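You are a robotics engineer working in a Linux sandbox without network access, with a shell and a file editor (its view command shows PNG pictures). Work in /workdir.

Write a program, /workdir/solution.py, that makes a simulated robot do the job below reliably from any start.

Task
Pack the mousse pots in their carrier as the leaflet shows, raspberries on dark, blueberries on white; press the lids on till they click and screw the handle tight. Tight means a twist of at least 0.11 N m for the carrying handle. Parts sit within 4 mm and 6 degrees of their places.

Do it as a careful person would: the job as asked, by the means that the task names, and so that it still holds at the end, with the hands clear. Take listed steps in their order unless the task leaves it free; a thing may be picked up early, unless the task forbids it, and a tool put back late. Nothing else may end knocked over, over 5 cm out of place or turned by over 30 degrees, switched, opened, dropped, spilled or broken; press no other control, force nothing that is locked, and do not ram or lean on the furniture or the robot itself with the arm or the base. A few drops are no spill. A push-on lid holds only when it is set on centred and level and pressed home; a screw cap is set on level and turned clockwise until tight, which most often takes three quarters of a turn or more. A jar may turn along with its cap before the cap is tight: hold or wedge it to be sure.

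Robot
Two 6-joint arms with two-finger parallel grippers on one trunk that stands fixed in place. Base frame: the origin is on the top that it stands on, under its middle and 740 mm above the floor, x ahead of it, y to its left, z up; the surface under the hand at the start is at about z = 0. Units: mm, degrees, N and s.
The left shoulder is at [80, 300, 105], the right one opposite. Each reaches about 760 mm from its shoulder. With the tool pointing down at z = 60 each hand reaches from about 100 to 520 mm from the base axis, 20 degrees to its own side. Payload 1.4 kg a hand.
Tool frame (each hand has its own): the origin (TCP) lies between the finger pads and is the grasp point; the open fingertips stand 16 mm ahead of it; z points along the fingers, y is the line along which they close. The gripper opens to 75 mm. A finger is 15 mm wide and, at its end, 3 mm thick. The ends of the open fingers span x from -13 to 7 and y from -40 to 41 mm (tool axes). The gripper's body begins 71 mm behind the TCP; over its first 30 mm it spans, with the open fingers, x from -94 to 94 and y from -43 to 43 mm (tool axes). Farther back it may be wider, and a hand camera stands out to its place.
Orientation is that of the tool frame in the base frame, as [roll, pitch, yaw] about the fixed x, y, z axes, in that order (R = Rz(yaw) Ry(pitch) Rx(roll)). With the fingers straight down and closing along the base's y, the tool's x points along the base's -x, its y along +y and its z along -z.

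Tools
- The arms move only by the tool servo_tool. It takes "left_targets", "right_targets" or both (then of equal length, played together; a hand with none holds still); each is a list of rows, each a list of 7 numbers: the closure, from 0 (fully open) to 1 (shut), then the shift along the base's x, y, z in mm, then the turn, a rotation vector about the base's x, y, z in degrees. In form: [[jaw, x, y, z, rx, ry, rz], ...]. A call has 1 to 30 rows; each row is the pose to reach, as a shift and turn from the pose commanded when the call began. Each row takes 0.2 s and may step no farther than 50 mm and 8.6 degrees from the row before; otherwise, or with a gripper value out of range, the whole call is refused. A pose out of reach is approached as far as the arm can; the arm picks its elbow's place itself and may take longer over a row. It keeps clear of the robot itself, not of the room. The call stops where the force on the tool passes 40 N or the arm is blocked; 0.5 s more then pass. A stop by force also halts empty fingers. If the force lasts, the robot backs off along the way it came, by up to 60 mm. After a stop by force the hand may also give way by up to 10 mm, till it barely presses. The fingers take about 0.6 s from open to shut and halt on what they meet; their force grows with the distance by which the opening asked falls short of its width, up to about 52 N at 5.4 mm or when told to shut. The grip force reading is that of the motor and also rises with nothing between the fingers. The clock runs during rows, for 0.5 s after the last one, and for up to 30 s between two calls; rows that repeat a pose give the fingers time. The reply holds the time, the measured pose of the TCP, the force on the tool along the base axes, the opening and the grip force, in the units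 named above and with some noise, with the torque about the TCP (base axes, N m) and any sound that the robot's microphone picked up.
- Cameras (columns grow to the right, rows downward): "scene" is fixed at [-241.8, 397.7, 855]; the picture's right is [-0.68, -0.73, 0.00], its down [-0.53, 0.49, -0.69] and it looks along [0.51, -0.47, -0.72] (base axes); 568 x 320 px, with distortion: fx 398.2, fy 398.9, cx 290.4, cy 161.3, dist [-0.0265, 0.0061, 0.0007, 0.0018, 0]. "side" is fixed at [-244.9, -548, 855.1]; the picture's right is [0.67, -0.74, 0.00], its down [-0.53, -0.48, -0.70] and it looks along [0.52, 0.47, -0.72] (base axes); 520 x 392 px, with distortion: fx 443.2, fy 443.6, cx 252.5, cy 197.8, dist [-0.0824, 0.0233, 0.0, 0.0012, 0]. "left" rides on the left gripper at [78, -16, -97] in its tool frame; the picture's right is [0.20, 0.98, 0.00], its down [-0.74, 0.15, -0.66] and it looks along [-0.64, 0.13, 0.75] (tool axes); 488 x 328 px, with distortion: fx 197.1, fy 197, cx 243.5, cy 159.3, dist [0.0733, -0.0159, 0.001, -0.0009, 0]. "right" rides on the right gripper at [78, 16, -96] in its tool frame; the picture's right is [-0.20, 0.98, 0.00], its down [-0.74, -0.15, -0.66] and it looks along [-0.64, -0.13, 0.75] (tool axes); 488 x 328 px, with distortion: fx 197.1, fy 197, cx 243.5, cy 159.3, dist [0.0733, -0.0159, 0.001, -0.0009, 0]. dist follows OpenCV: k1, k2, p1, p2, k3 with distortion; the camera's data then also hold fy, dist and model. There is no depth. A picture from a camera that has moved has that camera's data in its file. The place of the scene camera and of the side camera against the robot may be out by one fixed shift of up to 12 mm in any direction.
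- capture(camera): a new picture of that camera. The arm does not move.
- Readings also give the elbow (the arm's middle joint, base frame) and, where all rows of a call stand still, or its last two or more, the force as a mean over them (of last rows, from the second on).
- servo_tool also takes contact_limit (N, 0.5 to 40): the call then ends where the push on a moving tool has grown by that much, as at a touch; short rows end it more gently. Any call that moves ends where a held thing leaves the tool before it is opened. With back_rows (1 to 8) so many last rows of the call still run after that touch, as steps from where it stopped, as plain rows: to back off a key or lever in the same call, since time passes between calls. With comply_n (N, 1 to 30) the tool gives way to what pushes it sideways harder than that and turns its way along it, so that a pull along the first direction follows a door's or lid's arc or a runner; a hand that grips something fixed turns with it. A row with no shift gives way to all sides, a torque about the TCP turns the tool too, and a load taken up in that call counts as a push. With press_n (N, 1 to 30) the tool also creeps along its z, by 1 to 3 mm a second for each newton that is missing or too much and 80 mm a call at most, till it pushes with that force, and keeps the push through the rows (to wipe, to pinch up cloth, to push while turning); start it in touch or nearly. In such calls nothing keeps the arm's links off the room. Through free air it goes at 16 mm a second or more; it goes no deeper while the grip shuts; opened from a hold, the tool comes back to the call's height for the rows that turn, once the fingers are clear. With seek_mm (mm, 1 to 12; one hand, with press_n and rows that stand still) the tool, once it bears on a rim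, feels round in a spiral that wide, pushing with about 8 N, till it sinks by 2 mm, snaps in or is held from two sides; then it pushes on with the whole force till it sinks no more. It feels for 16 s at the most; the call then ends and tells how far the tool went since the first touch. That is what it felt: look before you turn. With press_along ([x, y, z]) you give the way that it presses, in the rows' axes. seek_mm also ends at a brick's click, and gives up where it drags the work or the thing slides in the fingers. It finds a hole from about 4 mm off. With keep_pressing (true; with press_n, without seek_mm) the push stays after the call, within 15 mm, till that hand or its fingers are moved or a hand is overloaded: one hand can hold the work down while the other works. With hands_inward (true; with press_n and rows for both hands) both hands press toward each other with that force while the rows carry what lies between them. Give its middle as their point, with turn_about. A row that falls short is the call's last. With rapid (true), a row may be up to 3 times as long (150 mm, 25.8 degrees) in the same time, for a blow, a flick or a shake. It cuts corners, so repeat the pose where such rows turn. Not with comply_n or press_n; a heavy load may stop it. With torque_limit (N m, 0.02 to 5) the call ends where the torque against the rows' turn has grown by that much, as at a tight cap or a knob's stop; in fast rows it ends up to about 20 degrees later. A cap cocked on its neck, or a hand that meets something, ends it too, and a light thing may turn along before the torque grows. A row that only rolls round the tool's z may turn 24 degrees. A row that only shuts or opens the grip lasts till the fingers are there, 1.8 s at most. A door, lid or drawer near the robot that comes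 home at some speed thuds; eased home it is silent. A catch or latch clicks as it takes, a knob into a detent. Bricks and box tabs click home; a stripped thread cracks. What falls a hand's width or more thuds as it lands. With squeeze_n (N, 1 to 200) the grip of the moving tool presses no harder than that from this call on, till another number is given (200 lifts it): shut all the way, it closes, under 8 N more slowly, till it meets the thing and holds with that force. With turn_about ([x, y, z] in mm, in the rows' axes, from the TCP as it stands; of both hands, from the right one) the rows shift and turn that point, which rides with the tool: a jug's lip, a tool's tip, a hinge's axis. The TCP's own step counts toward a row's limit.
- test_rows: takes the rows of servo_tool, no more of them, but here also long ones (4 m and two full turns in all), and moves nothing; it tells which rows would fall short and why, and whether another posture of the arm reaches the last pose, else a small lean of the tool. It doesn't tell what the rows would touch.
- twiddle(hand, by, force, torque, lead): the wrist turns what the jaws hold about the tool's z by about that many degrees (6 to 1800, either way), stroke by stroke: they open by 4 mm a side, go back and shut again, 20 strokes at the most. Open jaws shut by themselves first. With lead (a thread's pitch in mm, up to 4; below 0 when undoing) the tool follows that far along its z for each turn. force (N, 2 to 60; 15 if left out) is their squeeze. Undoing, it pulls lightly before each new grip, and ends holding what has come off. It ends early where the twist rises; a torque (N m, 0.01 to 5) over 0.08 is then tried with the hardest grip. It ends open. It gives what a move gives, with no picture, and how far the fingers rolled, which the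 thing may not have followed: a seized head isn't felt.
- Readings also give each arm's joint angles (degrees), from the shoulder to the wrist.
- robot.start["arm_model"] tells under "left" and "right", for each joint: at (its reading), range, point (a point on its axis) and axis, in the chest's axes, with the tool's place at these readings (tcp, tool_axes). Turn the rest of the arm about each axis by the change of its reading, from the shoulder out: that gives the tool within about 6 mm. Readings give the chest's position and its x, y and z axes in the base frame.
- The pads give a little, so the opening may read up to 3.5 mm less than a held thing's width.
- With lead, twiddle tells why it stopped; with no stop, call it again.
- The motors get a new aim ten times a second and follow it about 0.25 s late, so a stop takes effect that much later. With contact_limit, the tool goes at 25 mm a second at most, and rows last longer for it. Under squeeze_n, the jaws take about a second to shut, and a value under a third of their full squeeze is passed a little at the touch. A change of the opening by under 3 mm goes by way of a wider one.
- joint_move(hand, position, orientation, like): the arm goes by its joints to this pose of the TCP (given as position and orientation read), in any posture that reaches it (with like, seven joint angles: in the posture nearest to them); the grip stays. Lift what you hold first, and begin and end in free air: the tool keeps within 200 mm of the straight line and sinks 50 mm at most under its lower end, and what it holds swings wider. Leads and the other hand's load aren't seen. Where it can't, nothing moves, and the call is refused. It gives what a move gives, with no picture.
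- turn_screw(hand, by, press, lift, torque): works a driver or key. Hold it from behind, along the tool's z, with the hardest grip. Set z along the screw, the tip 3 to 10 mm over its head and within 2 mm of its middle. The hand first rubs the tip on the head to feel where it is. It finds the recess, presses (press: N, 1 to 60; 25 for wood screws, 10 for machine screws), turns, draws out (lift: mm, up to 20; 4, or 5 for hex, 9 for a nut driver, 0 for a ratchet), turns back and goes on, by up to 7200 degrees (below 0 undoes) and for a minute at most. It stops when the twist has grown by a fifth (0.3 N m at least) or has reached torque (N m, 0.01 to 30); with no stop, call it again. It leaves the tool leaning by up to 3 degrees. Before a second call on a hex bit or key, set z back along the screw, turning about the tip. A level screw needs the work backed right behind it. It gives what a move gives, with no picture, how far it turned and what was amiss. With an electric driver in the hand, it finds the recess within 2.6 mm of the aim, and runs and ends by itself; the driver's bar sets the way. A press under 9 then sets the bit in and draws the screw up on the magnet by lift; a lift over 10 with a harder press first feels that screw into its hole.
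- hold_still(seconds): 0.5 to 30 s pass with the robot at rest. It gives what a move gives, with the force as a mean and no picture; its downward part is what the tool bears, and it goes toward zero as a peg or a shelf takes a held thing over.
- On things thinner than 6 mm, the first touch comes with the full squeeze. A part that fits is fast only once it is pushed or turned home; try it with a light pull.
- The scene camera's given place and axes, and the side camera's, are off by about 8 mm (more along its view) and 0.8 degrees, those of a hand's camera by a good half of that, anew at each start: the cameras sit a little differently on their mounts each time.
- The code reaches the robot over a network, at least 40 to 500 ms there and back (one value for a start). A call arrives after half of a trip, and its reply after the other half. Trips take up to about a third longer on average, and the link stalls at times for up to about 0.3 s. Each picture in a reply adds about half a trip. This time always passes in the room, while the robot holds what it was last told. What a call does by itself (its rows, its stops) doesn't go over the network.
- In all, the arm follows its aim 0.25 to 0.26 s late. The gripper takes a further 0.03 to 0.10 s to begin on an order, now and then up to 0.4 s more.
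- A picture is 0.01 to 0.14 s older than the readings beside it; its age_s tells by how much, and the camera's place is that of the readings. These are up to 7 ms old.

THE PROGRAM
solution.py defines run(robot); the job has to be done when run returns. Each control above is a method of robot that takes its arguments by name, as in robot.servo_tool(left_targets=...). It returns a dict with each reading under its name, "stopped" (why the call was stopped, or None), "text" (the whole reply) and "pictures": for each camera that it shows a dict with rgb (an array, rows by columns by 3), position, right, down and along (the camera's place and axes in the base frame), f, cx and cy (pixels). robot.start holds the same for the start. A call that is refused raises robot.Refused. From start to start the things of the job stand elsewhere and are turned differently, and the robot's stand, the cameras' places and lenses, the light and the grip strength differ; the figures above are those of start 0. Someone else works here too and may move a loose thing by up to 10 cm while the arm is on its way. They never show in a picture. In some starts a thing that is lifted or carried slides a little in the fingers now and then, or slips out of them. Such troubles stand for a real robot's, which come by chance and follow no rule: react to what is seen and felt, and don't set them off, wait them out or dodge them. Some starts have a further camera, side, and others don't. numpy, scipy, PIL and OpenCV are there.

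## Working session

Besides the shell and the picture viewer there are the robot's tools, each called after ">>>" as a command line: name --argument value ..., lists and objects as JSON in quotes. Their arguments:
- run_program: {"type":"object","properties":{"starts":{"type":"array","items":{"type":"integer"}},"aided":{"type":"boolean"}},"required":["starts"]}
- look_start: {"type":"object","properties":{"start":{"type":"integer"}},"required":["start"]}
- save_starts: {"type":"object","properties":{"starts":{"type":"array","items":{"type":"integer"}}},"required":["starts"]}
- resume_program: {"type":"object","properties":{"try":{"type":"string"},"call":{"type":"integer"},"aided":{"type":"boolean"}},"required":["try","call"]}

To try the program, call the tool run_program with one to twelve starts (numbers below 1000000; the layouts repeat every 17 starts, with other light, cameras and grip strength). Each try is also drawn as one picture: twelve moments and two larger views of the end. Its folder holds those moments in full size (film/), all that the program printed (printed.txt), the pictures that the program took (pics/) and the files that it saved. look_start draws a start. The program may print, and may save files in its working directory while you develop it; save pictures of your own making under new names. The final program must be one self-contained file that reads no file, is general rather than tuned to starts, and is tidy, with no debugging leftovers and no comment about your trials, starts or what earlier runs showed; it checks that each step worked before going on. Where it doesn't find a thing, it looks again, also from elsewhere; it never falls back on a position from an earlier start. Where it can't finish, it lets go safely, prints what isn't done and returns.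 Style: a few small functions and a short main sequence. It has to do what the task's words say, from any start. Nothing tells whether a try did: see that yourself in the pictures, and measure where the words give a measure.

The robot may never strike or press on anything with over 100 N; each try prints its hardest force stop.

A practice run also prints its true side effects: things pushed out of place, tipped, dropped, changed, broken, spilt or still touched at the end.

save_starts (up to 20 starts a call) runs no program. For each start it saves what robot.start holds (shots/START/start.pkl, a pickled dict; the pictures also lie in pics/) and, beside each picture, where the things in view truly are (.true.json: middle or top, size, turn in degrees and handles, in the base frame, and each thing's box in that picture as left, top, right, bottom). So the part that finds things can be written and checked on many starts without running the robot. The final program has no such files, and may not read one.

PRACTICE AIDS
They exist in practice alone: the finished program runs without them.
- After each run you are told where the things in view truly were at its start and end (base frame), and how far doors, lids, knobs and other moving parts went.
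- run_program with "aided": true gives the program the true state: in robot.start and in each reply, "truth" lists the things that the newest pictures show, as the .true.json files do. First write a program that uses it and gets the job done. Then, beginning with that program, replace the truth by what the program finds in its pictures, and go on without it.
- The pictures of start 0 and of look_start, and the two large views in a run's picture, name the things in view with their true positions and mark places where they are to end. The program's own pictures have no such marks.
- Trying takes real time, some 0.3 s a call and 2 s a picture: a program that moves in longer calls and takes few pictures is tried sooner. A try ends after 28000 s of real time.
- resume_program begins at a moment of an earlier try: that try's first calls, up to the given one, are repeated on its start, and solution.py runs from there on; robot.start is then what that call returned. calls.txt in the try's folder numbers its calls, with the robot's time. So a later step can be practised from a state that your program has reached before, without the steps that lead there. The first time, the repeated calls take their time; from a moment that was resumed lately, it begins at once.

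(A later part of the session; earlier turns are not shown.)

```bash
cd /workdir && cat n/i_do.py
```

```text
# ---------------------------------------------------------------- handling

def seek(scene, arms, thing):
    """Looks from above till a thing is seen: where it was last, then ever farther off."""
    stops = np.array([[*product((170, 330, 490), range(-680, 851, 170), [CLEAR_HEIGHT])]])
    stops = sorted(stops[scene.clearance(stops) > 0][:, :2], key=lambda xy: norm(xy - thing.middle[:2]))
    stops, views = [thing.middle[:2]] * 2 + stops, []
    while stops and len(views) < 40:
        xy = stops.pop(0)
        new = look_at(arms, np.r_[xy, max(thing.middle[2], 0)], CLEAR_HEIGHT + 25, views, thing)
        views += new
        scene.update(views[-2:])
        if new and thing.score > SURE:
            if norm(thing.middle[:2] - xy) < 40:
                return new
            stops.insert(0, thing.middle[:2])
    raise Trouble(f"a {thing.kind} can't be found")


def close_view(arms, thing, before):
    top = -bottom(thing.kind, DOWN @ thing.pose)
    return look_at(arms, thing.middle, top + 35, before, thing)


def inspect(scene, arms, thing):
    """Finds a thing's pose; from close by and several sides unless it plainly stands upright."""
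    views = seek(scene, arms, thing)
    for n in range(5):
        pose, thing.score = recognise(views, thing.kind, thing.middle[:2], scene.levels(thing.kind, thing.middle[:2]))
        if thing.score > SURE - 0.05:
            thing.pose = pose
        elif n >= 2:
            note('none', thing, views[-1])  #D
            raise Trouble(f"what looked like a {thing.kind} is none")
        note('seen', thing, views[-1])  #D
        if n == 4 or tilt(thing.pose) < 3 and thing.score > 0.6 - 0.1 * n and "berry" not in thing.kind:
            break
        views += close_view(arms, thing, views)
    if "pot" in thing.kind and tilt(thing.pose) > 60:
        thing.pose = mouth_first(views[-4:], thing)
    if "berry" in thing.kind:
        thing.pose = berry_pose(views[-4:], thing)


def sight_seat(scene, views, seat, least=-1):
    """Where these views show a place in the carrier, by the well, pot or stud there; the scene follows the carrier."""
    shape = scene.carrier_shape()
    seen, score = best_fit(views, shape, [scene.carrier], LEVEL)
    note_carrier(scene, seen, score, views[-1])  #D
    if score < SURE - 0.12:
        raise Trouble("the carrier is not where it was")
    scene.move_carrier(seen)
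    seen, score = fit(views, parts_at(shape[1:], seat[:2, 3]), seen, UPRIGHT, reaches=(4, 2, 2))
    print(f'    local s{score:.2f}', (seen @ seat)[:3, 3], 'must' * (least > 0))  #D
    if score < least:
        raise Mishap("a place in the carrier is not as it should be")
    return seen @ seat


def review(scene, arms):
    """Looks for the carrier from high up, in case it was moved."""
    views = []
    for _ in range(5):
        views += look_at(arms, scene.carrier[:3, 3], 220, views)
        if not views:
            break
        guess = find_carrier(views)
        guess = guess @ turn(z=90 * round(heading((inv(guess) @ scene.carrier)[:, 0]) / 90))
        seen, score = best_fit(views, scene.carrier_shape(), [scene.carrier, guess], LEVEL)
        note_carrier(scene, seen, score, views[-1])  #D
        if score > SURE:
            return scene.move_carrier(seen)
    raise Trouble("the carrier can't be found")


def release(arm, opening):
    """Opens the fingers and draws them away upward."""
    arm.held = None
    arm.grip(min(opening, 75))
    arm.line(lifted(arm.pose), 8)


def pick(move):
    arm, thing, kind = move.arm, move.thing, KINDS[move.thing.kind]
    arm.opening = move.opening
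    arm.visit(lifted(thing.pose @ move.grasp))
    seen, thing.score = fit([arm.look()], SHAPES[thing.kind], thing.pose, UPRIGHT, reaches=(6, 3, 2, 2))
    if thing.score < SURE - 0.1:
        note('gone', thing, VIEWS[-1])  #D
        raise Trouble(f"the {thing.kind} is no longer where it was")
    thing.pose, grasp = seen, seen @ move.grasp
    note('hover', thing, VIEWS[-1])  #D
    arm.align(lifted(grasp, 30))
    if arm.feel(grasp) < 7:
        arm.settle(grasp)
    say(arm, 'round', grasp)  #D
    if norm(arm.error(grasp)) < 6:
        arm.grip(0, squeeze_n=kind.squeeze)
    say(arm, 'grip', grasp)  #D
    if abs(arm.width - kind.width) > 5:
        release(arm, move.opening)
        raise Trouble(f"the fingers missed the {thing.kind}")
    in_hand = inv(arm.pose) @ seen
    arm.held, arm.origin = thing, arm.pose
    arm.in_hand = shift(y=-apply(in_hand, (0, 0, kind.grip))[1]) @ in_hand
    thing.pose = arm.pose @ arm.in_hand; note('gripped', thing, arm.look())  #D
    arm.line(lifted(arm.pose), 15)


def check_grip(view):
    """Sees whether the held thing has slid down or swung between the fingers."""
    arm, thing = view.arm, view.arm.held
    axes = shift(*apply(thing.pose, (0, 0, KINDS[thing.kind].grip))) @ turn(z=heading(arm.pose[:, 1]) - 90)
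    views, shape = [View(view.picture, view.pose, "pot" in thing.kind)], SHAPES[thing.kind]
    swing = 0.01 if "berry" in thing.kind else 8
    guesses = [axes @ shift(z=-drop) @ turn(y=swing * k) @ inv(axes) @ thing.pose for drop in (0, 6) for k in range(-2, 3)]
    seen, score = best_fit(views, shape, guesses, (0.5, 0.1, 4, 0.3, swing / 2, 0.1), axes)
    still = fit(views, shape, thing.pose, [0.01] * 6, reaches=(4, 2, 2))[1]
    old = thing.pose  #D
    if score > max(still + KINDS[thing.kind].doubt, 0.5):
        thing.pose, arm.in_hand = seen, inv(arm.pose) @ seen
    note(f'held {score:.2f}/{still:.2f} {to_vector(inv(axes) @ seen @ inv(old) @ axes).round(1)}', thing, view)  #D


def insert(scene, move):
    """Eases the held thing into its place in the carrier; where it lands on the lip, it is tried a little aside."""
    arm, kind, seat = move.arm, KINDS[move.thing.kind], inv(scene.carrier) @ move.goal
    arm.visit(arm.raised(move.goal @ inv(arm.in_hand)))
    view = arm.look()
    if view.quality(move.goal[:3, 3]).item():
        sight_seat(scene, [view], seat)
    for attempt in range(6):
        arm.line(lifted(scene.carrier @ seat @ inv(arm.in_hand)))
        view, arm.clicked = arm.look(), False
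        check_grip(view)
        goal = sight_seat(scene, [view], seat, 0.08 if kind.seat > 10 else -1)
        target = shift(*apply(turn(z=137 * attempt), (1.2 * attempt**0.5, 0, 0))) @ goal @ inv(arm.in_hand)
        arm.align(shift(z=kind.lip + 5) @ target)
        if arm.feel(shift(z=kind.lip - 6.5) @ target) < 4 or arm.clicked:
            say(arm, 'lip', target)  #D
            if move.thing.kind == "lid":
                return press_on(arm, target)
            arm.feel(shift(z=-kind.push) @ target)
            if kind.push < 0:
                arm.settle(shift(z=-kind.push) @ target)
            say(arm, 'down', target)  #D
            return release(arm, LET_GO * arm.width)
        say(arm, 'MISS', target)  #D
    raise Mishap(f"the {move.thing.kind} doesn't go into its place")


def push_till_click(arm, T):
    """Pushes down from T, harder by and by, and eases off slowly, for the carrier tips where it overhangs the board."""
    for depth in range(0, 41, 4):
        if not arm.clicked and arm.force[2] < 16:
            arm.command(between([arm.aim, arm.joints_for(shift(z=-depth) @ T)], 4))
            say(arm, f'push {depth}', T)  #D
    arm.command(between([arm.aim, arm.joints_for(T)], 15))
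    say(arm, 'down', T)  #D


def press_on(arm, T):
    """Presses the held lid home and lets go; if it hasn't clicked, presses on its middle with shut fingers."""
    lid, top = arm.held, apply(T @ arm.in_hand, (0, 0, 32))
    push_till_click(arm, T)
    release(arm, LET_GO * arm.width)
    if not arm.clicked:
        poses = [tool(top, *way) @ inv(shift(*FINGERTIP)) for way in product(range(0, 360, 15), range(0, 50, 10))]
        on_top = poses[efforts(arm, poses, 0, lid, rise=25).argmin()]
        arm.grip(0)
        arm.visit(lifted(on_top, 25))
        arm.align(shift(z=8) @ on_top)
        say(arm, 'PRESS', on_top)  #D
        push_till_click(arm, on_top)
        arm.line(lifted(on_top, 25), 15)
    if not arm.clicked:
        raise Trouble("a lid doesn't click")


def set_down(arm, T):
    arm.visit(lifted(T))
    arm.align(shift(z=8) @ T)
    arm.feel(T)
    say(arm, 'set', T)  #D
    release(arm, LET_GO * arm.width)


def put_back(arms):
    for arm in arms:
        if arm.held:
            set_down(arm, arm.origin)


def check_seat(scene, arms, thing, views):
    """Counts a thing as packed if it is seen in its seat; a berry, which nothing guides, from several sides."""
    berry, thing.packed = "berry" in thing.kind, False
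    for _ in range(1 + 2 * berry - len(views)):
        views += close_view(arms, thing, views)
    thing.pose, thing.score = best_fit(views, SHAPES[thing.kind], [scene.carrier @ thing.seat], UPRIGHT)
    for v in views: note('seat', thing, v)  #D
    for view in views:
        view.hide(SHAPES[thing.kind], thing.pose)
    off = norm((thing.pose - sight_seat(scene, views, thing.seat))[:2, 3])
    print(f'    off {off:.1f}', true_off(views[-1], thing, None))  #D
    if thing.score < SURE - 0.1:
        raise Mishap(f"the {thing.kind} is not in its place")
    if off > (min(2 + 0.25 * thing.failures, 3.2) if berry else 6):
        raise Trouble(f"the {thing.kind} sits off its place")
    thing.packed, thing.score = True, 1


def bring(scene, arms, thing):
    """Brings a thing to its seat, or to a free spot if it has to be gripped anew."""
    inspect(scene, arms, thing)
    move = plan(scene, arms, thing)
    pick(move)
    if move.final:
        insert(scene, move)
        check_seat(scene, arms, thing, [move.arm.look()])
    else:
        set_down(move.arm, move.goal @ inv(move.arm.in_hand))


def pack(scene, arms):
    """Packs all things in the leaflet's order; after a mishap, those that it may have knocked are checked again."""
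    doubtful, upset = [], False
    while waiting := doubtful + [thing for thing in scene.things if not thing.packed]:
        thing, doubtful = waiting[0], doubtful[1:]
        if not thing.attempts: print('STEP', thing.kind, thing.seat[:2, 3], arms[0].robot.n)  #D
        thing.attempts += 1
        if thing.failures > 6: thing.attempts = 99  #D
        if thing.attempts > 20:
            raise Trouble(f"a {thing.kind} could not be packed")
        try:
            if upset:
                put_back(arms)
                review(scene, arms)
            if thing.packed:
                check_seat(scene, arms, thing, [])
            else:
                bring(scene, arms, thing)
            upset = False
        except Trouble as trouble:
            print(f"Trying again: {trouble}.")
            thing.failures, upset = thing.failures + 1, True
            if isinstance(trouble, Mishap):
                doubtful = scene.uppermost()


def stroke_for(scene, arms, handle):
    """The arm and the tool's poses for the longest easy clockwise stroke on the handle."""
    kind, strokes = KINDS["handle"], []
    for arm, lean in product(arms, range(0, 45, 5)):
        grasp = tool((0, 0, kind.grip + 2), 0, lean) @ shift(z=-kind.depth)
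        poses = [scene.carrier @ spin @ grasp for spin in SPINS[::-1]] * 2
        costs = efforts(arm, poses, kind.width + 20, handle, rise=0)
        for i, n in product(range(len(SPINS)), range(4, 17, 2)):
            cost = costs[i:i + n + 1].max() - n
            if cost < np.inf and margin(arm.joints_for(lifted(poses[i + n // 2]))) > 2:
                strokes.append((cost, arm, poses[i:i + n + 1]))
    for _, arm, poses in sorted(strokes, key=lambda stroke: stroke[0])[:200]:
        middle = poses[len(poses) // 2]
        if arm.reaches(lifted(middle), poses[0]) and arm.reaches(lifted(middle), poses[-1]):
            print(' stroke', arm.hand, len(poses), round(tilt(DOWN @ middle)), arm.joints_for(poses[0]).round(), arm.joints_for(poses[-1]).round())  #D
            return arm, poses
    raise Trouble("there is no way to turn the handle")


def screw(scene, arms):
    """Turns the handle stroke by stroke, with a grip that slips before it does harm, till the twist stays high."""
    kind = KINDS["handle"]
    arm, poses = stroke_for(scene, arms, scene.things[-1])
    middle = len(poses) // 2
    arm.opening = kind.width + 20
    arm.visit(lifted(poses[middle]))
    back = inv(scene.carrier)
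    moved = sight_seat(scene, [arm.look()], np.eye(4)) @ back
    free, pressed = (between([arm.joints_for(shift(z=z) @ moved @ T) for T in poses], 2) for z in (0, -3))
    arm.feel(moved @ poses[middle])
    at, tight, turned = 2 * middle, 0, 0
    while tight < 4 and turned < 2200:
        arm.follow(free[at - 1::-1])
        arm.settle(arm.pose_at(free[0]))
        arm.grip(0, squeeze_n=24)
        if abs(arm.width - kind.width) > 5:
            break
        at, lead, log = 1, arm.aim - free[0], []
        while tight < 4 and at < len(pressed):
            rows = pressed[at:at + (1 if tight else 3)]
            arm.command(rows + lead / 2)
            twist = arm.reply[arm.hand + "_torque"][2]
            tight = tight + 1 + (twist > 0.3) if twist > 0.18 else 0
            at, turned = at + len(rows), turned + 5 * len(rows)
            log.append(arm.reply[arm.hand + "_torque"][2])  #D
        say(arm, f'stroke {turned} {log}', arm.pose_at(free[at - 1]))  #D
        arm.grip(kind.width + 16)
    arm.follow(free[np.linspace(at - 1, 2 * middle, abs(at - 1 - 2 * middle) + 1, dtype=int)])
    arm.line(lifted(arm.pose), 15)
    if tight < 4:
        raise Trouble("the handle doesn't get tight")


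# ---------------------------------------------------------------- the job

def retry(step, *arguments):
    for _ in range(2):
        try:
            return step(*arguments)
        except Trouble as trouble:
            print(f"Trying again: {trouble}.")
    return step(*arguments)


def stand_back(arms):
    put_back(arms)
    for arm in arms:
        arm.park()


def run(robot):
    robot = Spy(robot)  #D
    arms, scene = [Arm(robot, hand) for hand in SIDE], None
    arms[0].other, arms[1].other = arms[::-1]
    try:
        scene = retry(get_bearings, arms)
        note_scene(scene)  #D
        pack(scene, arms)
        print('STEP screw')  #D
        retry(screw, scene, arms)
        print('DONE')  #D
    except Trouble as trouble:
        left_over = [thing.kind for thing in scene.things if not thing.packed] if scene else LEAFLET
        print(f"Stopped: {trouble}. Not done:", *(f"{kind}," for kind in left_over), "tightening the handle.")
    except Exception:  #D
        import traceback; print(traceback.format_exc())  #D
    dump(robot, arms)  #D
    try:
        retry(stand_back, arms)
    except Trouble as trouble:
        print(f"The arms stay where they are: {trouble}.")
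```

```bash
cd /workdir && cat n/f_see.py
```

```text
# ---------------------------------------------------------------- finding things

CELL = 4
GRID = np.dstack(np.mgrid[60:660:CELL, -720:860:CELL]).astype(float)
# Redness, yellowness and brightness against the board's, and their spread.
HUES = {
    "board": ((0, 0, 0), (0.025, 0.04, 0.25)),
    "table": ((0.07, 0.04, -0.25), (0.045, 0.06, 0.3)),
    "carrier": ((0.13, -0.04, -0.75), (0.05, 0.06, 0.3)),
    "dark pot": ((0.02, -0.18, -0.62), (0.05, 0.05, 0.3)),
    "white pot": ((-0.09, -0.09, 0.15), (0.03, 0.045, 0.3)),
    "lid": ((-0.11, -0.22, -0.05), (0.04, 0.05, 0.35)),
    "handle": ((0.24, 1.1, -0.5), (0.12, 0.4, 0.5)),
    "raspberry": ((0.69, -0.36, -0.9), (0.2, 0.12, 0.5)),
    "blueberry": ((-0.28, -0.73, -0.73), (0.1, 0.15, 0.5)),
    "robot": ((-0.17, -0.32, -1), (0.05, 0.07, 0.5)),
}
# middle: height of the spot that shows its hue; solid: rings (inner and outer radius, bottom, top);
# grip: height at which it is held, depth: how far ahead of the TCP; seat: its foot above the carrier's top.
# lip: how far above its seat it lands if it misses; push: how far beyond its seat the hand aims;
# doubt: by how much a fit must be better to believe that it has moved in the fingers.
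Kind = namedtuple("Kind", "middle solid grip depth width squeeze seat lip push doubt")
POT = Kind(28, [(-27, 26.5, 0, 50), (19, 25, 50, 58)], 44, 0, 52, 30, -16, 14.5, 2, 0.1)
KINDS = {
    "dark pot": POT,
    "white pot": POT,
    "raspberry": Kind(9.5, [(-11, 11, 0, 20)], 9.5, 10.5, 20.5, 6, 34, 8, -1, 0.1),
    "blueberry": Kind(8.5, [(-11, 10.5, 0, 17)], 8.5, 10.5, 20, 6, 34, 8, -1, 0.1),
    "lid": Kind(16, [(-27, 27, 0, 32)], 8, 11, 52.5, 35, 34, 9.5, 0, 0.15),
    "handle": Kind(8, [(-13, 13, 0, 15), (-5, 5, 15, 88), (-18, 18, 88, 114)], 102, 3, 34.5, 45, 4, 8, 2, -0.05),
}
LEAFLET = {"dark pot": WELLS[2:], "white pot": WELLS[:2], "raspberry": WELLS[2:], "blueberry": WELLS[:2],
           "lid": WELLS, "handle": [(0, 0)]}
SURE = 0.4  # score from which a thing counts as seen
LEVEL = (15, 15, 0.3, 0.05, 0.05, 20)
UPRIGHT = (3, 3, 0.3, 0.05, 0.05, 0.05)
LEANING = (15, 15, 2, 4, 4, 30)


def grid_at(height):
    return np.dstack([GRID, 0 * GRID[..., 0] + height])


def blur(image, mm):
    return cv2.GaussianBlur(image, (0, 0), mm / CELL)


def board_hue(views):
    """The hue of the brighter half of what lies in front of the robot."""
    points = grid_at(BOARD_TOP)
    ahead = (abs(GRID - (350, 60)) < (140, 190)).all(-1)
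    hues = np.vstack([view.hues(points)[ahead & (view.quality(points) > 0.2)] for view in views])
    return np.median(hues[hues[:, 2] > np.median(hues[:, 2])], axis=0) - (0, 0, 0.1)


def likeness(views, height):
    """For each hue, a map from above of how far the views agree on it at this height."""
    means, spreads = np.array(list(HUES.values()), np.float32).transpose(1, 0, 2)
    points = grid_at(height)
    votes = np.zeros((*GRID.shape[:2], len(HUES)))
    for view in views:
        quality = view.quality(points)
        seen = quality > 0.05
        off = ((view.hues(points)[seen] - view.arm.board_hue)[:, None] - means) / spreads
        odds = (1 + (off**2).sum(-1) / 6) ** -4.5 / spreads.prod(1) ** 0.5
        votes[seen] += odds * (quality[seen] / odds.sum(1))[:, None]
    return dict(zip(HUES, np.moveaxis(votes, -1, 0) / (votes.sum(-1) + 0.03)))


def find_slab(like, half, yaws, top):
    """The pose of the rectangle that stands out most in a map."""
    span = np.arange(-(max(half) // CELL + 20), max(half) // CELL + 21) * CELL
    best = []
    for yaw in yaws:
        out = (abs(np.dstack(np.meshgrid(span, span, indexing="ij")) @ turn(z=yaw)[:2, :2]) - half).max(-1)
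        inside, rim = (out < 0) & (out > -50), (out > 0) & (out < 30)
        match = cv2.filter2D(like, -1, inside / inside.sum() - rim / rim.sum(), borderType=cv2.BORDER_CONSTANT)
        best.append((match.max(), yaw, *GRID.reshape(-1, 2)[match.argmax()]))
    _, yaw, x, y = max(best)
    return shift(x, y, top) @ turn(z=yaw)


def find_carrier(views):
    like = likeness(views, CARRIER_TOP)
    return find_slab(like["carrier"] + 0.7 * like["dark pot"], (88, 88), range(0, 90, 5), CARRIER_TOP)


def find_board(views):
    like = likeness(views, BOARD_TOP)
    guess = find_slab(like["board"] + like["white pot"], (160, 370), range(-20, 21, 2), BOARD_TOP)
    return fit(views, SHAPES["board"], guess, LEVEL)[0]


def along_grain(views, carrier):
    """The carrier's pose with x along its grain."""
    flat = np.dstack(np.mgrid[-80:81:2, -80:81:2])
    points = apply(carrier, np.dstack([flat, 0 * flat[..., 0]]))
    bare = (norm(abs(flat) - 49, axis=-1) > 33) & (norm(flat, axis=-1) > 22)
    streaks = np.hstack([abs(np.array(np.gradient(blur(view.hues(points)[..., 2], 5))))[:, bare & (view.quality(points) > 0.3)]
                         for view in views])
    along_x, along_y = np.median(streaks, axis=1)
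    return carrier @ turn(z=90 * (along_x > along_y))


def open_room(views):
    """A map of the distance to all that is large and not the table: wall, leaflet, unseen places."""
    like = likeness(views, 0)
    _, patches = cv2.connectedComponents(np.uint8(blur(like["board"] + like["table"] + like["carrier"], 4) > 0.4))
    other = np.pad(np.uint8(patches != np.bincount(patches[patches > 0]).argmax()), 41, "edge")
    large = cv2.morphologyEx(other, cv2.MORPH_OPEN, np.ones((41, 41)))[41:-41, 41:-41]
    large[:42] = large[42]  # the strip along the robot is partly hidden by it
    large[(abs(GRID) < (470, 415)).all(-1)] = 0  # the arms themselves stood here
    return CELL * (cv2.distanceTransform(1 - large, cv2.DIST_L2, 5) - cv2.distanceTransform(large, cv2.DIST_L2, 5))


def nearest_views(views, point, within=600):
    merit = [view.quality(point).item() / norm(view.pose[:3, 3] - point) for view in views]
    return [views[i] for i in np.argsort(merit)[::-1][:4] if merit[i] > 0.15 / within]


def bottom(kind, T):
    return min(apply(T, points)[:, 2].min() for points, _ in SHAPES[kind])


def resting(kind, xy, level, tip, yaw=0):
    """The pose of a thing tipped toward the heading yaw, with its middle over xy and its lowest point on a level."""
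    T = shift(*xy) @ turn(z=yaw) @ turn(y=tip) @ shift(z=-KINDS[kind].middle)
    return shift(z=level - bottom(kind, T)) @ T


def recognise(views, kind, xy, levels):
    """Tries a kind of thing in the ways it can rest near xy, also across a step; gives the best pose and its score."""
    def attempt(level, tip, yaw):
        leans = tip not in (0, 88, 180)
        T, score = fit(views, SHAPES[kind], resting(kind, xy, level, tip, yaw), LEANING if leans else LEVEL)
        return T, score - 0.05 * (tip > 0) - 0.03 * (leans and tip > 22) - 0.1 * (leans and (len(levels) == 1 or tilt(T) < 12))

    views = nearest_views(views, np.r_[xy, levels[0] + KINDS[kind].middle])
    ways = [(0, 0)]
    if "berry" not in kind:
        ways += [(180, 0), *product([22], range(0, 360, 60)), *product([88], range(0, 360, 30))]
        ways += [*product([42, 158], range(0, 360, 60)), *product([78, 98], range(0, 360, 30))] * (len(levels) > 1)
    return max((attempt(level, *way) for level in levels for way in ways), key=lambda result: result[1])


def mouth_first(views, thing):
    """The pose of a lying pot, turned the way round that fits better."""
    poses = [fit(views, SHAPES[thing.kind], shift(*thing.middle) @ turn(z=yaw) @ shift(*-thing.middle) @ thing.pose, LEVEL)[0] for yaw in (0, 180)]
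    scores = [[fit([view], SHAPES[thing.kind][:2], T, LEVEL, reaches=(4, 3, 2, 2))[1] for view in views] for T in poses]
    print('  mouth', np.array(scores))  #D
    return poses[np.sum(scores, 1).argmax()]


def raspberry_match(view, T):
    """How closely a raspberry's outline, flat at its foot and pointed at its tip, follows the edges."""
    off, strength = view.edges(SHAPES["raspberry"], T, 3).T[:2]
    return np.minimum(strength / 0.12, 1) @ np.exp(-off**2) / (len(off) + 5)


def blueberry_match(view, T):
    """How much darker a blueberry's crown is than all round it; the more it faces the camera, the more is expected."""
    crown = apply(T, lathe((2.7, 17.5)))
    back = view.pose[:3, 3] - crown.mean(0)
    facing = shift(*crown.mean(0)) @ turn(z=heading(back)) @ turn(y=heading((back[2], norm(back[:2]))))
    pixels = view.pixels(np.array([crown, apply(facing, lathe((5, 0)))]))
    ring, halo = np.log(sample(view.rgb, pixels) @ (0.4, 0.4, 0.2) + 0.02)
    shown = facing[:, 2] @ T[:, 2]
    return (np.clip(np.percentile(halo, 10) - np.percentile(ring, 40), -0.1, 0.3) - 0.07 * max(shown, 0)) * (shown > -0.3)


def berry_pose(views, thing):
    """The pose of a berry, with its axis the way that these close views show it."""
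    kind, shape = thing.kind, SHAPES[thing.kind]
    match, tips = (raspberry_match, (90, 120, 150)) if kind == "raspberry" else (blueberry_match, (36, 72, 111))
    poses = [resting(kind, thing.middle[:2], bottom(kind, thing.pose), *way) for way in [(0, 0), *product(tips, range(0, 360, 12))]]
    scores = [np.mean([match(view, fit([view], shape, T, UPRIGHT, reaches=(4, 2))[0]) for view in views]) for T in poses]
    scores[0] += 0.025
    print(f'  axis {scores[0]:.2f} {max(scores[1:]):.2f}', round(tilt(poses[np.argmax(scores)])), round(heading(poses[np.argmax(scores)][:, 2])))  #D
    return fit(views, shape, poses[np.argmax(scores)], UPRIGHT, reaches=(4, 2, 2))[0]


def parts_at(shape, xy):
    return [part for part in shape if norm(part[0].mean(0)[:2] - xy) < 5]


def box_distance(excess):
    return norm(np.maximum(excess, 0), axis=-1) + np.minimum(excess.max(-1), 0)


def ring_distance(points, rings):
    r, z = norm(points[..., :2], axis=-1), points[..., 2]
    return np.min([box_distance(np.stack([np.maximum(r0 - r, r - r1), np.maximum(z0 - z, z - z1)], -1))
                   for r0, r1, z0, z1 in rings], axis=0)


class Thing:
    """A part, its score when last seen, and its seat: the pose in the carrier where it belongs."""

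    def __init__(self, kind, place):
        self.kind, self.seat = kind, shift(*place, KINDS[kind].seat)
        self.pose, self.score, self.packed = shift(350, 0, -500), 0, False
        self.attempts = self.failures = 0

    @property
    def middle(self):
        return apply(self.pose, (0, 0, KINDS[self.kind].middle))

    def distance(self, points):
        return ring_distance(apply(inv(self.pose), points), KINDS[self.kind].solid)


class Scene:
    """Where everything is."""

    def __init__(self, views, carrier):
        self.carrier, self.board, self.room = along_grain(views, carrier), find_board(views), open_room(views)
        self.things = [Thing(kind, place) for kind, places in LEAFLET.items() for place in places]
        self.update(views)

    def move_carrier(self, T):
        self.carrier = shift(*T[:2, 3], CARRIER_TOP) @ turn(z=heading(T[:, 0]))
        for thing in self.things:
            if thing.packed:
                thing.pose = self.carrier @ thing.seat

    def uppermost(self):
        """The last thing packed in each place."""
        return list({tuple(thing.seat[:2, 3]): thing for thing in self.things if thing.packed}.values())

    def carrier_shape(self):
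        """The carrier with what is packed in it."""
        slab, *wells = SHAPES["carrier"]
        parts = [(apply(thing.seat, points), colour) for thing in self.things if thing.packed
                 for points, colour in SHAPES[thing.kind]]
        return [slab, *SHAPES["stud"], *parts, *(well for well, xy in zip(wells, WELLS) if not parts_at(parts, xy))]

    def ground(self, xy):
        """The height of what a thing would rest on."""
        points = np.concatenate([xy, 0 * xy[..., :1]], -1)
        on_board, on_carrier = (abs(apply(inv(T), points)[..., :2]) for T in (self.board, self.carrier))
        height = np.select([norm(on_carrier - 49, axis=-1) < 25, on_carrier.max(-1) < 88, (on_board < (160, 370)).all(-1)],
                           [CARRIER_TOP + POT.seat, CARRIER_TOP, BOARD_TOP])
        for thing in self.things:
            if thing.packed and "pot" in thing.kind:
                height[norm(xy - thing.pose[:2, 3], axis=-1) < 26] = CARRIER_TOP + KINDS["lid"].seat
        return height

    def levels(self, kind, xy):
        return np.unique(self.ground(lathe((1, 0), (KINDS[kind].solid[0][1] + 8, 0), centre=xy)[:, :2]))

    def clearance(self, points, without=None):
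        """The distance of points from the table and all that stands on it.

        The leaflet leans back, and where the wall runs on unseen behind the robot, a sill may jut out of it.
        """
        cells = (points[..., :2] - points[..., 2:] * (0.4, 0) - GRID[0, 0]) / CELL
        by_base = np.concatenate([points[..., :1] - 60, abs(points[..., 1:2]) - 300, points[..., 2:]], -1)
        room = sample(self.room, cells[..., ::-1]) - 5
        return np.min([points[..., 2], room, box_distance(np.stack([points[..., 0] + 45, room - 60], -1)),
                       box_distance(abs(apply(inv(self.board), points) + (0, 0, 15)) - (161, 371, 15)),
                       box_distance(abs(apply(inv(self.carrier), points) + (0, 0, 39)) - (89, 89, 39)),
                       box_distance(abs(by_base) - (40, 100, 20)), ring_distance(by_base, [(-45, 45, 0, 130)]),
                       ring_distance(points, [(-30, 30, 0, 900)]),
                       *(thing.distance(points) for thing in self.things if thing is not without)], axis=0)

    def sightings(self, views, kind, known):
        """Fits a kind of thing to the spots of its hue that no known thing explains."""
        size = KINDS[kind].solid[0][1]
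        hues = likeness(views, self.ground(GRID) + KINDS[kind].middle)
        like = hues[kind] + 0.6 * hues["carrier"] * (kind == "dark pot")
        spots = blur(like, size / 2.5) - 0.6 * blur(like, size * 1.3)
        peaks = (spots == cv2.dilate(spots, np.ones((9, 9)))) & (spots > 0.06) & (self.room > size - 5) & (GRID[..., 0] > 85 + 30 * (abs(abs(GRID[..., 1]) - 300) < 110))
        places = [xy for xy in GRID[peaks][np.argsort(-spots[peaks])]
                  if all(norm(xy - thing.middle[:2]) > size for thing in known if thing.kind == kind)]
        for xy in places[:len(LEAFLET[kind]) + 5]:
            yield *recognise(views, kind, xy, self.levels(kind, xy)), kind

    def update(self, views):
        """Checks the loose things against new views, and looks in them for those that are not where they were."""
        for thing in self.things:
            near = nearest_views(views, thing.middle, 100)
            if near and not thing.packed and thing.score > SURE:
                thing.score = fit(near, SHAPES[thing.kind], thing.pose, LEANING, reaches=(4, 2, 2))[1]
        known = [thing for thing in self.things if thing.score > SURE]
        kinds = [kind for kind in KINDS if any(thing.kind == kind and thing not in known for thing in self.things)]
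        found = [sighting for kind in kinds for sighting in self.sightings(views, kind, known)]
        self.found = found  #D
        for pose, score, kind in sorted(found, key=lambda sighting: -sighting[1]):
            middle = apply(pose, (0, 0, KINDS[kind].middle))
            lost = [thing for thing in self.things if thing.kind == kind and thing not in known]
            if lost and score > SURE and middle[0] < 650 and all(thing.distance(middle) > 0.7 * KINDS[kind].middle
                                             for thing in known if kind != "lid" or "berry" not in thing.kind):
                thing = min(lost, key=lambda thing: norm(middle - thing.middle))
                thing.pose, thing.score = pose, score
                known.append(thing)
```

```bash
cd /workdir && cat n/b_vis.py n/x_aid.py
```

```text
# ---------------------------------------------------------------- shapes
# A shape is a list of convex parts: their points, and how R, G and B change from outside to inside.

DARK = (-0.33, -0.33, -0.33)
MAPLE = (0, 0.7, 0)
GOLD = (0.35, -0.1, -0.35)
RIM = (-0.25, 0.4, -1.2)
GLASS = (-0.9, 0, 1.35)
DOME = (-0.25, -0.1, 0.95)
BROWN = (-0.05, -0.65, 0)
CREAM = (0.65, 0.65, 0)
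RED = (0.35, -0.65, 0.33)
BLUE = (-0.28, -0.15, 0.22)

BOARD_TOP, CARRIER_TOP = 15, 39
RING = 48
WELLS = [(49, 49), (-49, -49), (49, -49), (-49, 49)]


def lathe(*rings, centre=(0, 0)):
    a = np.linspace(0, 2 * np.pi, RING, endpoint=False)
    return np.vstack([np.c_[r * np.cos(a), r * np.sin(a), 0 * a] + (*centre, z) for r, z in rings])


def pot(mousse, mouth):
    return [(lathe((24.6, 0), (26.5, 50), (23.5, 58)), GLASS), (lathe((21.9, 5), (22.5, 44), (21, 50)), mousse), mouth]


SHAPES = {
    "board": [(np.array(list(product((-160.0, 160), (-370, 370), [0]))), MAPLE)],
    "carrier": [(np.array(list(product((-88.0, 88), (-88, 88), (-24, 0)))), DARK)]
    + [(lathe((25.8, 0), centre=well), DARK) for well in WELLS],
    "stud": [(lathe((3.7, 0), (3.7, 11.5)), (0.45, 0.2, -0.45))],
    "dark pot": pot(BROWN, (lathe((19.3, 55.3)), (0.45, -0.85, -0.15))),
    "white pot": pot(CREAM, (lathe((21, 50)), (1.2, 0.4, -0.4))),
    "raspberry": [(lathe((8.2, 0), (9.6, 2.4), (10.5, 6.2), (10, 12.4), (7.2, 17), (3.2, 20)), RED)],
    "blueberry": [(lathe((5, 0), (8.9, 2.7), (10.4, 8.3), (9, 13.6), (4, 17.5)), BLUE)],
    "lid": [(lathe((27.6, 0), (25.6, 8)), RIM), (lathe((25.9, 8), (26.5, 20), (22.2, 27), (18.4, 32)), DOME)],
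    "handle": [(lathe((12.6, 0), (12.6, 14.4)), GOLD), (lathe((5, 14), (5, 88)), GOLD),
               (lathe((13.6, 88.4), (17.6, 93), (17.6, 108.6), (10, 114)), BROWN)],
}
FINGER = np.array([(5.4, 0.1, 13.9), (6.4, 2.5, 14.7), (6.5, 7.6, -13.5), (6.5, 22.4, -49), (6.6, 21.5, -63.6),
                   (-6.3, 0, 13.4), (-39.5, 1.1, -26.9)])


def fingers(width):
    return [((FINGER[part] + (0, width / 2, 0)) * (1, side, 1), DARK)
            for side in (1, -1) for part in ([0, 1, 2, 5, 6], [2, 3, 4, 6])]


# ---------------------------------------------------------------- pictures

def camera_pose(picture):
    T = shift(*picture["position"])
    T[:3, :3] = Rotation.from_matrix(np.c_[picture["right"], picture["down"], picture["along"]]).as_matrix()
    return T


class View:
    """A picture with the pose of its camera; `free` is 0 where the hand hides the scene."""

    def __init__(self, picture, pose, any_contrast=False):
        self.picture, self.pose, self.any_contrast = picture, pose, any_contrast
        self.rgb = cv2.GaussianBlur(np.asarray(picture["rgb"], np.float32) / 255, (0, 0), 0.7)
        self.free = np.ones(self.rgb.shape[:2], np.uint8)

    def flat(self, points):
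        seen = (points - self.pose[:3, 3]) @ self.pose[:3, :3]
        return seen[..., :2] / np.maximum(seen[..., 2:], 5)

    def pixels(self, points):
        lens, flat = self.picture, self.flat(points)
        k1, k2, p1, p2, _ = lens["dist"]
        x, y = flat[..., 0], flat[..., 1]
        r = np.minimum(x * x + y * y, 3)
        k = 1 + k1 * r + k2 * r * r
        u = x * k + 2 * p1 * x * y + p2 * (r + 2 * x * x)
        v = y * k + 2 * p2 * x * y + p1 * (r + 2 * y * y)
        return np.stack([u * lens["f"] + lens["cx"], v * lens["fy"] + lens["cy"]], -1)

    def quality(self, points):
        """From 1 for points seen from straight above to 0 for hidden ones."""
        back = self.pose[:3, 3] - np.array(points, ndmin=3)
        free = sample(self.free, self.pixels(np.array(points, ndmin=3)), cv2.INTER_NEAREST, cv2.BORDER_CONSTANT)
        return free * (back[..., 2] / norm(back, axis=-1)) ** 2

    def hues(self, points):
        """Redness, yellowness and brightness at points, as logarithms."""
        r, g, b = np.moveaxis(np.log(sample(cv2.GaussianBlur(self.rgb, (0, 0), 1.2), self.pixels(points)) + 0.02), -1, 0)
        return np.stack([r - g, g - b, g], -1)

    def outline(self, points):
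        """Evenly spaced points on the outline of a convex part, with their pixels and outward normals."""
        flat = self.flat(points) * self.picture["f"]
        ring = cv2.convexHull(flat.astype(np.float32), returnPoints=False)[:, 0]
        ring = np.r_[ring, ring[0]]
        run = np.r_[0, np.cumsum(np.minimum(norm(np.diff(flat[ring], axis=0), axis=1), 600))]
        step = max(2.5, run[-1] / 800)
        at = np.arange(step / 2, run[-1], step)
        k = np.searchsorted(run, at) - 1
        side = points[ring[k + 1]] - points[ring[k]]
        spots = points[ring[k]] + side * ((at - run[k]) / (run[k + 1] - run[k]))[:, None]
        pixels = self.pixels(spots)
        normals = (self.pixels(spots + 0.001 * side) - pixels)[:, ::-1] * (1, -1)
        return spots, pixels, normals / (norm(normals, axis=1, keepdims=True) + 1e-12)

    def hide(self, shape, T):
        for points, _ in shape:
            ring = [self.outline(apply(T, points))[1].round().astype(np.int32)]
            cv2.fillPoly(self.free, ring, 0)
            cv2.polylines(self.free, ring, True, 0, 8)

    def faces(self, points):
        """A single ring shows only from above."""
        if len(points) != RING:
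            return True
        up, back = np.cross(points[1] - points[0], points[2] - points[1]), self.pose[:3, 3] - points.mean(0)
        return up @ back > 0.3 * norm(up) * norm(back)

    def contours(self, shape, T):
        """The visible outline points of a shape: places, pixels, normals and colour changes."""
        shape = [part for part in shape if part is shape[0] or self.faces(apply(T, part[0]))]
        parts = [self.outline(apply(T, points)) for points, _ in shape]
        colours = np.repeat([colour for _, colour in shape], [len(part[0]) for part in parts], axis=0)
        spots, pixels, normals = map(np.concatenate, zip(*parts))
        seen = sample(self.free, pixels[None], cv2.INTER_NEAREST, cv2.BORDER_CONSTANT)[0] > 0
        return spots[seen], pixels[seen], normals[seen], colours[seen]

    def edges(self, shape, T, reach):
        """For each outline point: the nearest edge's offset and strength, the contrast here, and how T moves it."""
        spots, pixels, normals, colours = self.contours(shape, T)
        if not len(spots):
            return np.zeros((0, 9))
        across = np.arange(-reach - 1.5, reach + 1.6, 0.5)
        lines = pixels[:, None] + across[:, None] * normals[:, None]
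        tone = sum(sample(self.rgb, lines + a * normals[:, None, ::-1] * (-1, 1)) for a in (-1, 0, 1)) / 3
        step = ((tone[:, :-4] - tone[:, 4:]) / (tone.mean(1, keepdims=True) + 0.02) * colours[:, None]).sum(-1)
        step = abs(step) if self.any_contrast else step
        before, here, after, across = step[:, :-2], step[:, 1:-1], step[:, 2:], across[3:-3]
        peaks = np.where((here >= before) & (here >= after), np.maximum(here, 0), 0)
        best = np.arange(len(spots)), (peaks * np.exp(-0.5 * (across / reach) ** 2)).argmax(1)
        fine = np.clip((before - after)[best] / ((before - 2 * here + after)[best] - 1e-9), -1, 1) / 4
        slope = ((self.pixels(spots[:, None] + 0.01 * T[:3, :3].T) - pixels[:, None]) * normals[:, None]).sum(-1) * 100
        swing = np.radians(np.cross(apply(inv(T), spots), slope))
        return np.c_[across[best[1]] + fine, peaks[best], here[:, 2 * reach], slope, swing]


def sample(image, pixels, how=cv2.INTER_LINEAR, border=cv2.BORDER_REPLICATE):
    return cv2.remap(image, np.clip(pixels, -99, 9999).astype(np.float32), None, how, borderMode=border)


def fit(views, shape, guess, spread, axes=None, reaches=(10, 6, 3, 2, 2)):
    """Moves a shape onto edges, by about `spread` along and round the axes, each view being off by a mm or so.

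    Gives its pose and a score up to 1.
    """
    axes = shift(*apply(guess, shape[0][0].mean(0))) if axes is None else axes
    shape = [(apply(inv(axes) @ guess, points), colour) for points, colour in shape]
    prior = np.diag(1 / np.square(np.r_[spread, np.ones(3 * len(views))]))
    T, slack = axes, np.zeros((len(views), 3))
    for reach in reaches:
        edges = [view.edges(shape, T @ shift(*d), reach) for view, d in zip(views, slack)]
        if sum(map(len, edges)) < 8:
            return guess, 0
        off, strength, contrast = np.vstack(edges).T[:3]
        J = np.c_[np.vstack(edges)[:, 3:], block_diag(*(e[:, 3:6] for e in edges))]
        worth = np.concatenate([np.full(len(e), 50 / (len(e) + 50)) for e in edges])
        move, moved = np.zeros(len(prior)), np.r_[to_vector(inv(axes) @ T), slack.ravel()]
        for scale in np.geomspace(reach, max(0.7, reach / 5), 5):
            weight = worth * (np.minimum(strength / 0.12, 1) / (1 + ((off - J @ move) / scale) ** 2)) ** 2
            move = np.linalg.solve(J.T @ (J * weight[:, None]) + prior, J.T @ (weight * off) - prior @ moved)
        T, slack = T @ from_vector(move[:6]), slack + move[6:].reshape(-1, 3)
    return T @ shift(*slack.mean(0)) @ inv(axes) @ guess, np.tanh(contrast / 0.12).mean()


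def best_fit(views, shape, guesses, spread, axes=None):
    """The best of a wide and a narrow search from each guess."""
    return max((fit(views, shape, guess, spread, axes, reaches)
                for guess in guesses for reaches in ((12, 7, 4, 2, 2), (4, 2, 2))), key=lambda result: result[1])


def slide(view, shape, guess, reach):
    """Coarse search: swings a shape about the camera, by up to reach pixels, to where it meets the most edges."""
    spots, _, normals, colours = view.contours(shape, guess)
    if not len(spots):
        return guess
    slopes = np.gradient(cv2.GaussianBlur(np.log(view.rgb + 0.02), (0, 0), 1.5), axis=(1, 0))
    angles = np.degrees(np.arange(-reach, reach + 1, 2) / view.picture["f"])
    swings = [view.pose @ turn(a, b) @ inv(view.pose) for a in angles for b in angles]
    pixels = np.stack([view.pixels(apply(T, spots)) for T in swings])
    step = -sum((sample(slope, pixels) * colours).sum(-1) * normals[:, k] for k, slope in enumerate(slopes))
    return swings[np.clip(step, -0.01, 0.06).sum(1).argmax()] @ guess




np.set_printoptions(suppress=True,linewidth=200,precision=2)
NAMES={'pot carrier':'carrier','dark mousse pot':'dark pot','white mousse pot':'white pot','raspberry':'raspberry','blueberry':'blueberry','dome lid':'lid','carrying handle':'handle'}
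import pickle,builtins
LOG=[]; CALLS=[None]
def print(*a,**k):
    s=' '.join(map(str,a))
    if not LOG: return builtins.print(*a,**k)
    LOG[0].write(s+'\n'); LOG[0].flush()
    if s.startswith('STEP'): LOG[1]+=1
    if s.startswith(('Trying','Stopped','Traceback','DONE')): builtins.print(LOG[1],s.replace('Trying again: ','')[:900])
class Spy:
    def __init__(s,r): s.r=r; s.start=r.start; s.Refused=r.Refused; s.truth=r.start.get('truth'); s.n=0; LOG[:]=open('log.txt','w'),0
    def __getattr__(s,n):
        def f(**k):
            r=getattr(s.r,n)(**k); s.n+=1; CALLS.append((n,k,{a:b for a,b in r.items() if a not in('pictures','truth')}))
            if n=='capture': s.truth=r.get('truth')
            elif n!='test_rows' and (r.get('heard') or r['stopped'] or 'out of reach' in r['text'] or 'leant' in r['text']): print(f'  ! #{s.n}',extra(r)[:200])
            return r
        return f
def tpose(t): return shift(*t['centre'][:2],t['foot_top_z'][0]+24*('carrier' in t['name']))@turn(z=(t['yaw']+45)%90-45)
def things(T,k): return [t for t in T or [] if NAMES.get(t['name'])==k]
STD=('position','orientation','ft_force','mean force','torque','grip_width','gripper_force','joint angles','elbow','joints allow','chest','time_s')
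def extra(r): return (' | '.join(l for l in r['text'].split('\n') if not any(s in l.split(':')[0] and len(l.split(':')[0])<55 for s in STD))).replace('the force on the tool changed by as much as was asked','touch').replace("; the commanded pose now lies on the row's line, as far along as the tool got",'')
def say(a,tag,T=None):
    r=a.reply; h=a.hand
    print(f"  #{a.robot.n} t{r['time_s']:.0f} {tag}",a.pose[:3,3].round(1) if T is None else np.r_[a.error(T),to_vector(a.pose@inv(T))[3:]].round(1),'F',r[h+'_ft_force'],'w',a.width,'clicked'*a.clicked)
HEIGHT={'dark pot':58,'white pot':58,'raspberry':20,'blueberry':17,'lid':32,'handle':114}
def note(tag,thing,v):
    c=apply(thing.pose,(0,0,HEIGHT[thing.kind]/2)); L=things(v.truth,thing.kind); s=''
    if L: t=min(L,key=lambda t:norm(c-t['centre'])); s=f"| err {(c-t['centre']).round(1)} T{t['tilt']}"
    v.tag=(tag.split()[0],thing.kind,thing.pose); print(f'  v{VIEWS.index(v)} {tag} {c.round(1)} T{tilt(thing.pose):.1f} s{thing.score:.2f}',s)
def note_carrier(scene,seen,score,v):
    L=things(v.truth,'carrier'); print(f'    carrier s{score:.2f}',np.r_[(seen-scene.carrier)[:3,3],to_vector(inv(scene.carrier)@seen)[5]].round(1),'| err',(seen-tpose(L[0]))[:3,3].round(1) if L else '')
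def note_scene(scene): print('SCENE',scene.carrier[:2,3].round(1),round(heading(scene.carrier[:,0])),*[f'{t.kind[0]}{t.middle.round()}T{tilt(t.pose):.0f}s{t.score:.2f}' for t in scene.things])
VIEWS=[]
_look=Arm.look
def look(self):
    v=_look(self); v.truth=self.robot.truth; v.width=self.width; v.n=self.robot.n; VIEWS.append(v); sc=self.scene
    v.state=sc and dict(carrier=sc.carrier,things=[(t.kind,t.pose,t.score,t.seat if t.packed else None) for t in sc.things],held=self.held and sc.things.index(self.held),in_hand=self.in_hand)
    return v
Arm.look=look
def dump(robot,arms,**k):
    sc=arms[0].scene; pickle.dump(CALLS,open('calls.pkl','wb'))
    pickle.dump(dict(k,board=sc and sc.board,room=sc and sc.room.astype('f2'),truth=robot.start.get('truth'),arms=[{k:v for k,v in a.__dict__.items() if k not in('robot','reply','other','scene','held')} for a in arms],
      views=[dict(hand=v.arm.hand,q=v.q,width=v.width,n=v.n,truth=v.truth,state=v.state,tag=getattr(v,'tag',''),lens={k:x for k,x in v.picture.items() if k!='rgb'}) for v in VIEWS]),open('data.pkl','wb'))


def restore(robot,S):
    arms=[]; r=robot.hold_still(seconds=0.5); sc=Scene.__new__(Scene); st=S['state']; robot.n+=S['n']
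    sc.carrier,sc.board,sc.room,sc.things=st['carrier'],S['board'],S['room'].astype('f4'),[]
    for (k,P,s,seat),pl in zip(st['things'],sum(LEAFLET.values(),[])):
        t=Thing(k,pl); t.pose,t.score,t.packed=P,s,seat is not None; sc.things.append(t)
    for x in S['arms']:
        a=Arm.__new__(Arm); a.__dict__.update(x); a.robot=robot; a.clicked=False; a.read(r); a.aim=a.q; a.scene=sc; a.held=None; a.opening=a.width; arms.append(a)
        if a.hand==S['hand'] and st['held'] is not None: a.held=sc.things[st['held']]; a.in_hand=st['in_hand']; a.opening=0
    arms[0].other,arms[1].other=arms[::-1]
    return sc,arms

def true_off(v,th,arm):
    if not v.truth or not things(v.truth,th.kind): return ''
    t=min(things(v.truth,th.kind),key=lambda t:norm(th.middle-t['centre'])); C=tpose(things(v.truth,'carrier')[0])
    P=[p['centre'] for k in('dark pot','white pot') for p in things(v.truth,k)] if th.kind[-3:] in('rry','lid') else [apply(C,(*w,0)) for w in WELLS+[(0,0)]]
    return f"true {min((np.subtract(t['centre'],p)[:2] for p in P),key=norm).round(1)} z{t['centre'][2]} T{t['tilt']}"
```

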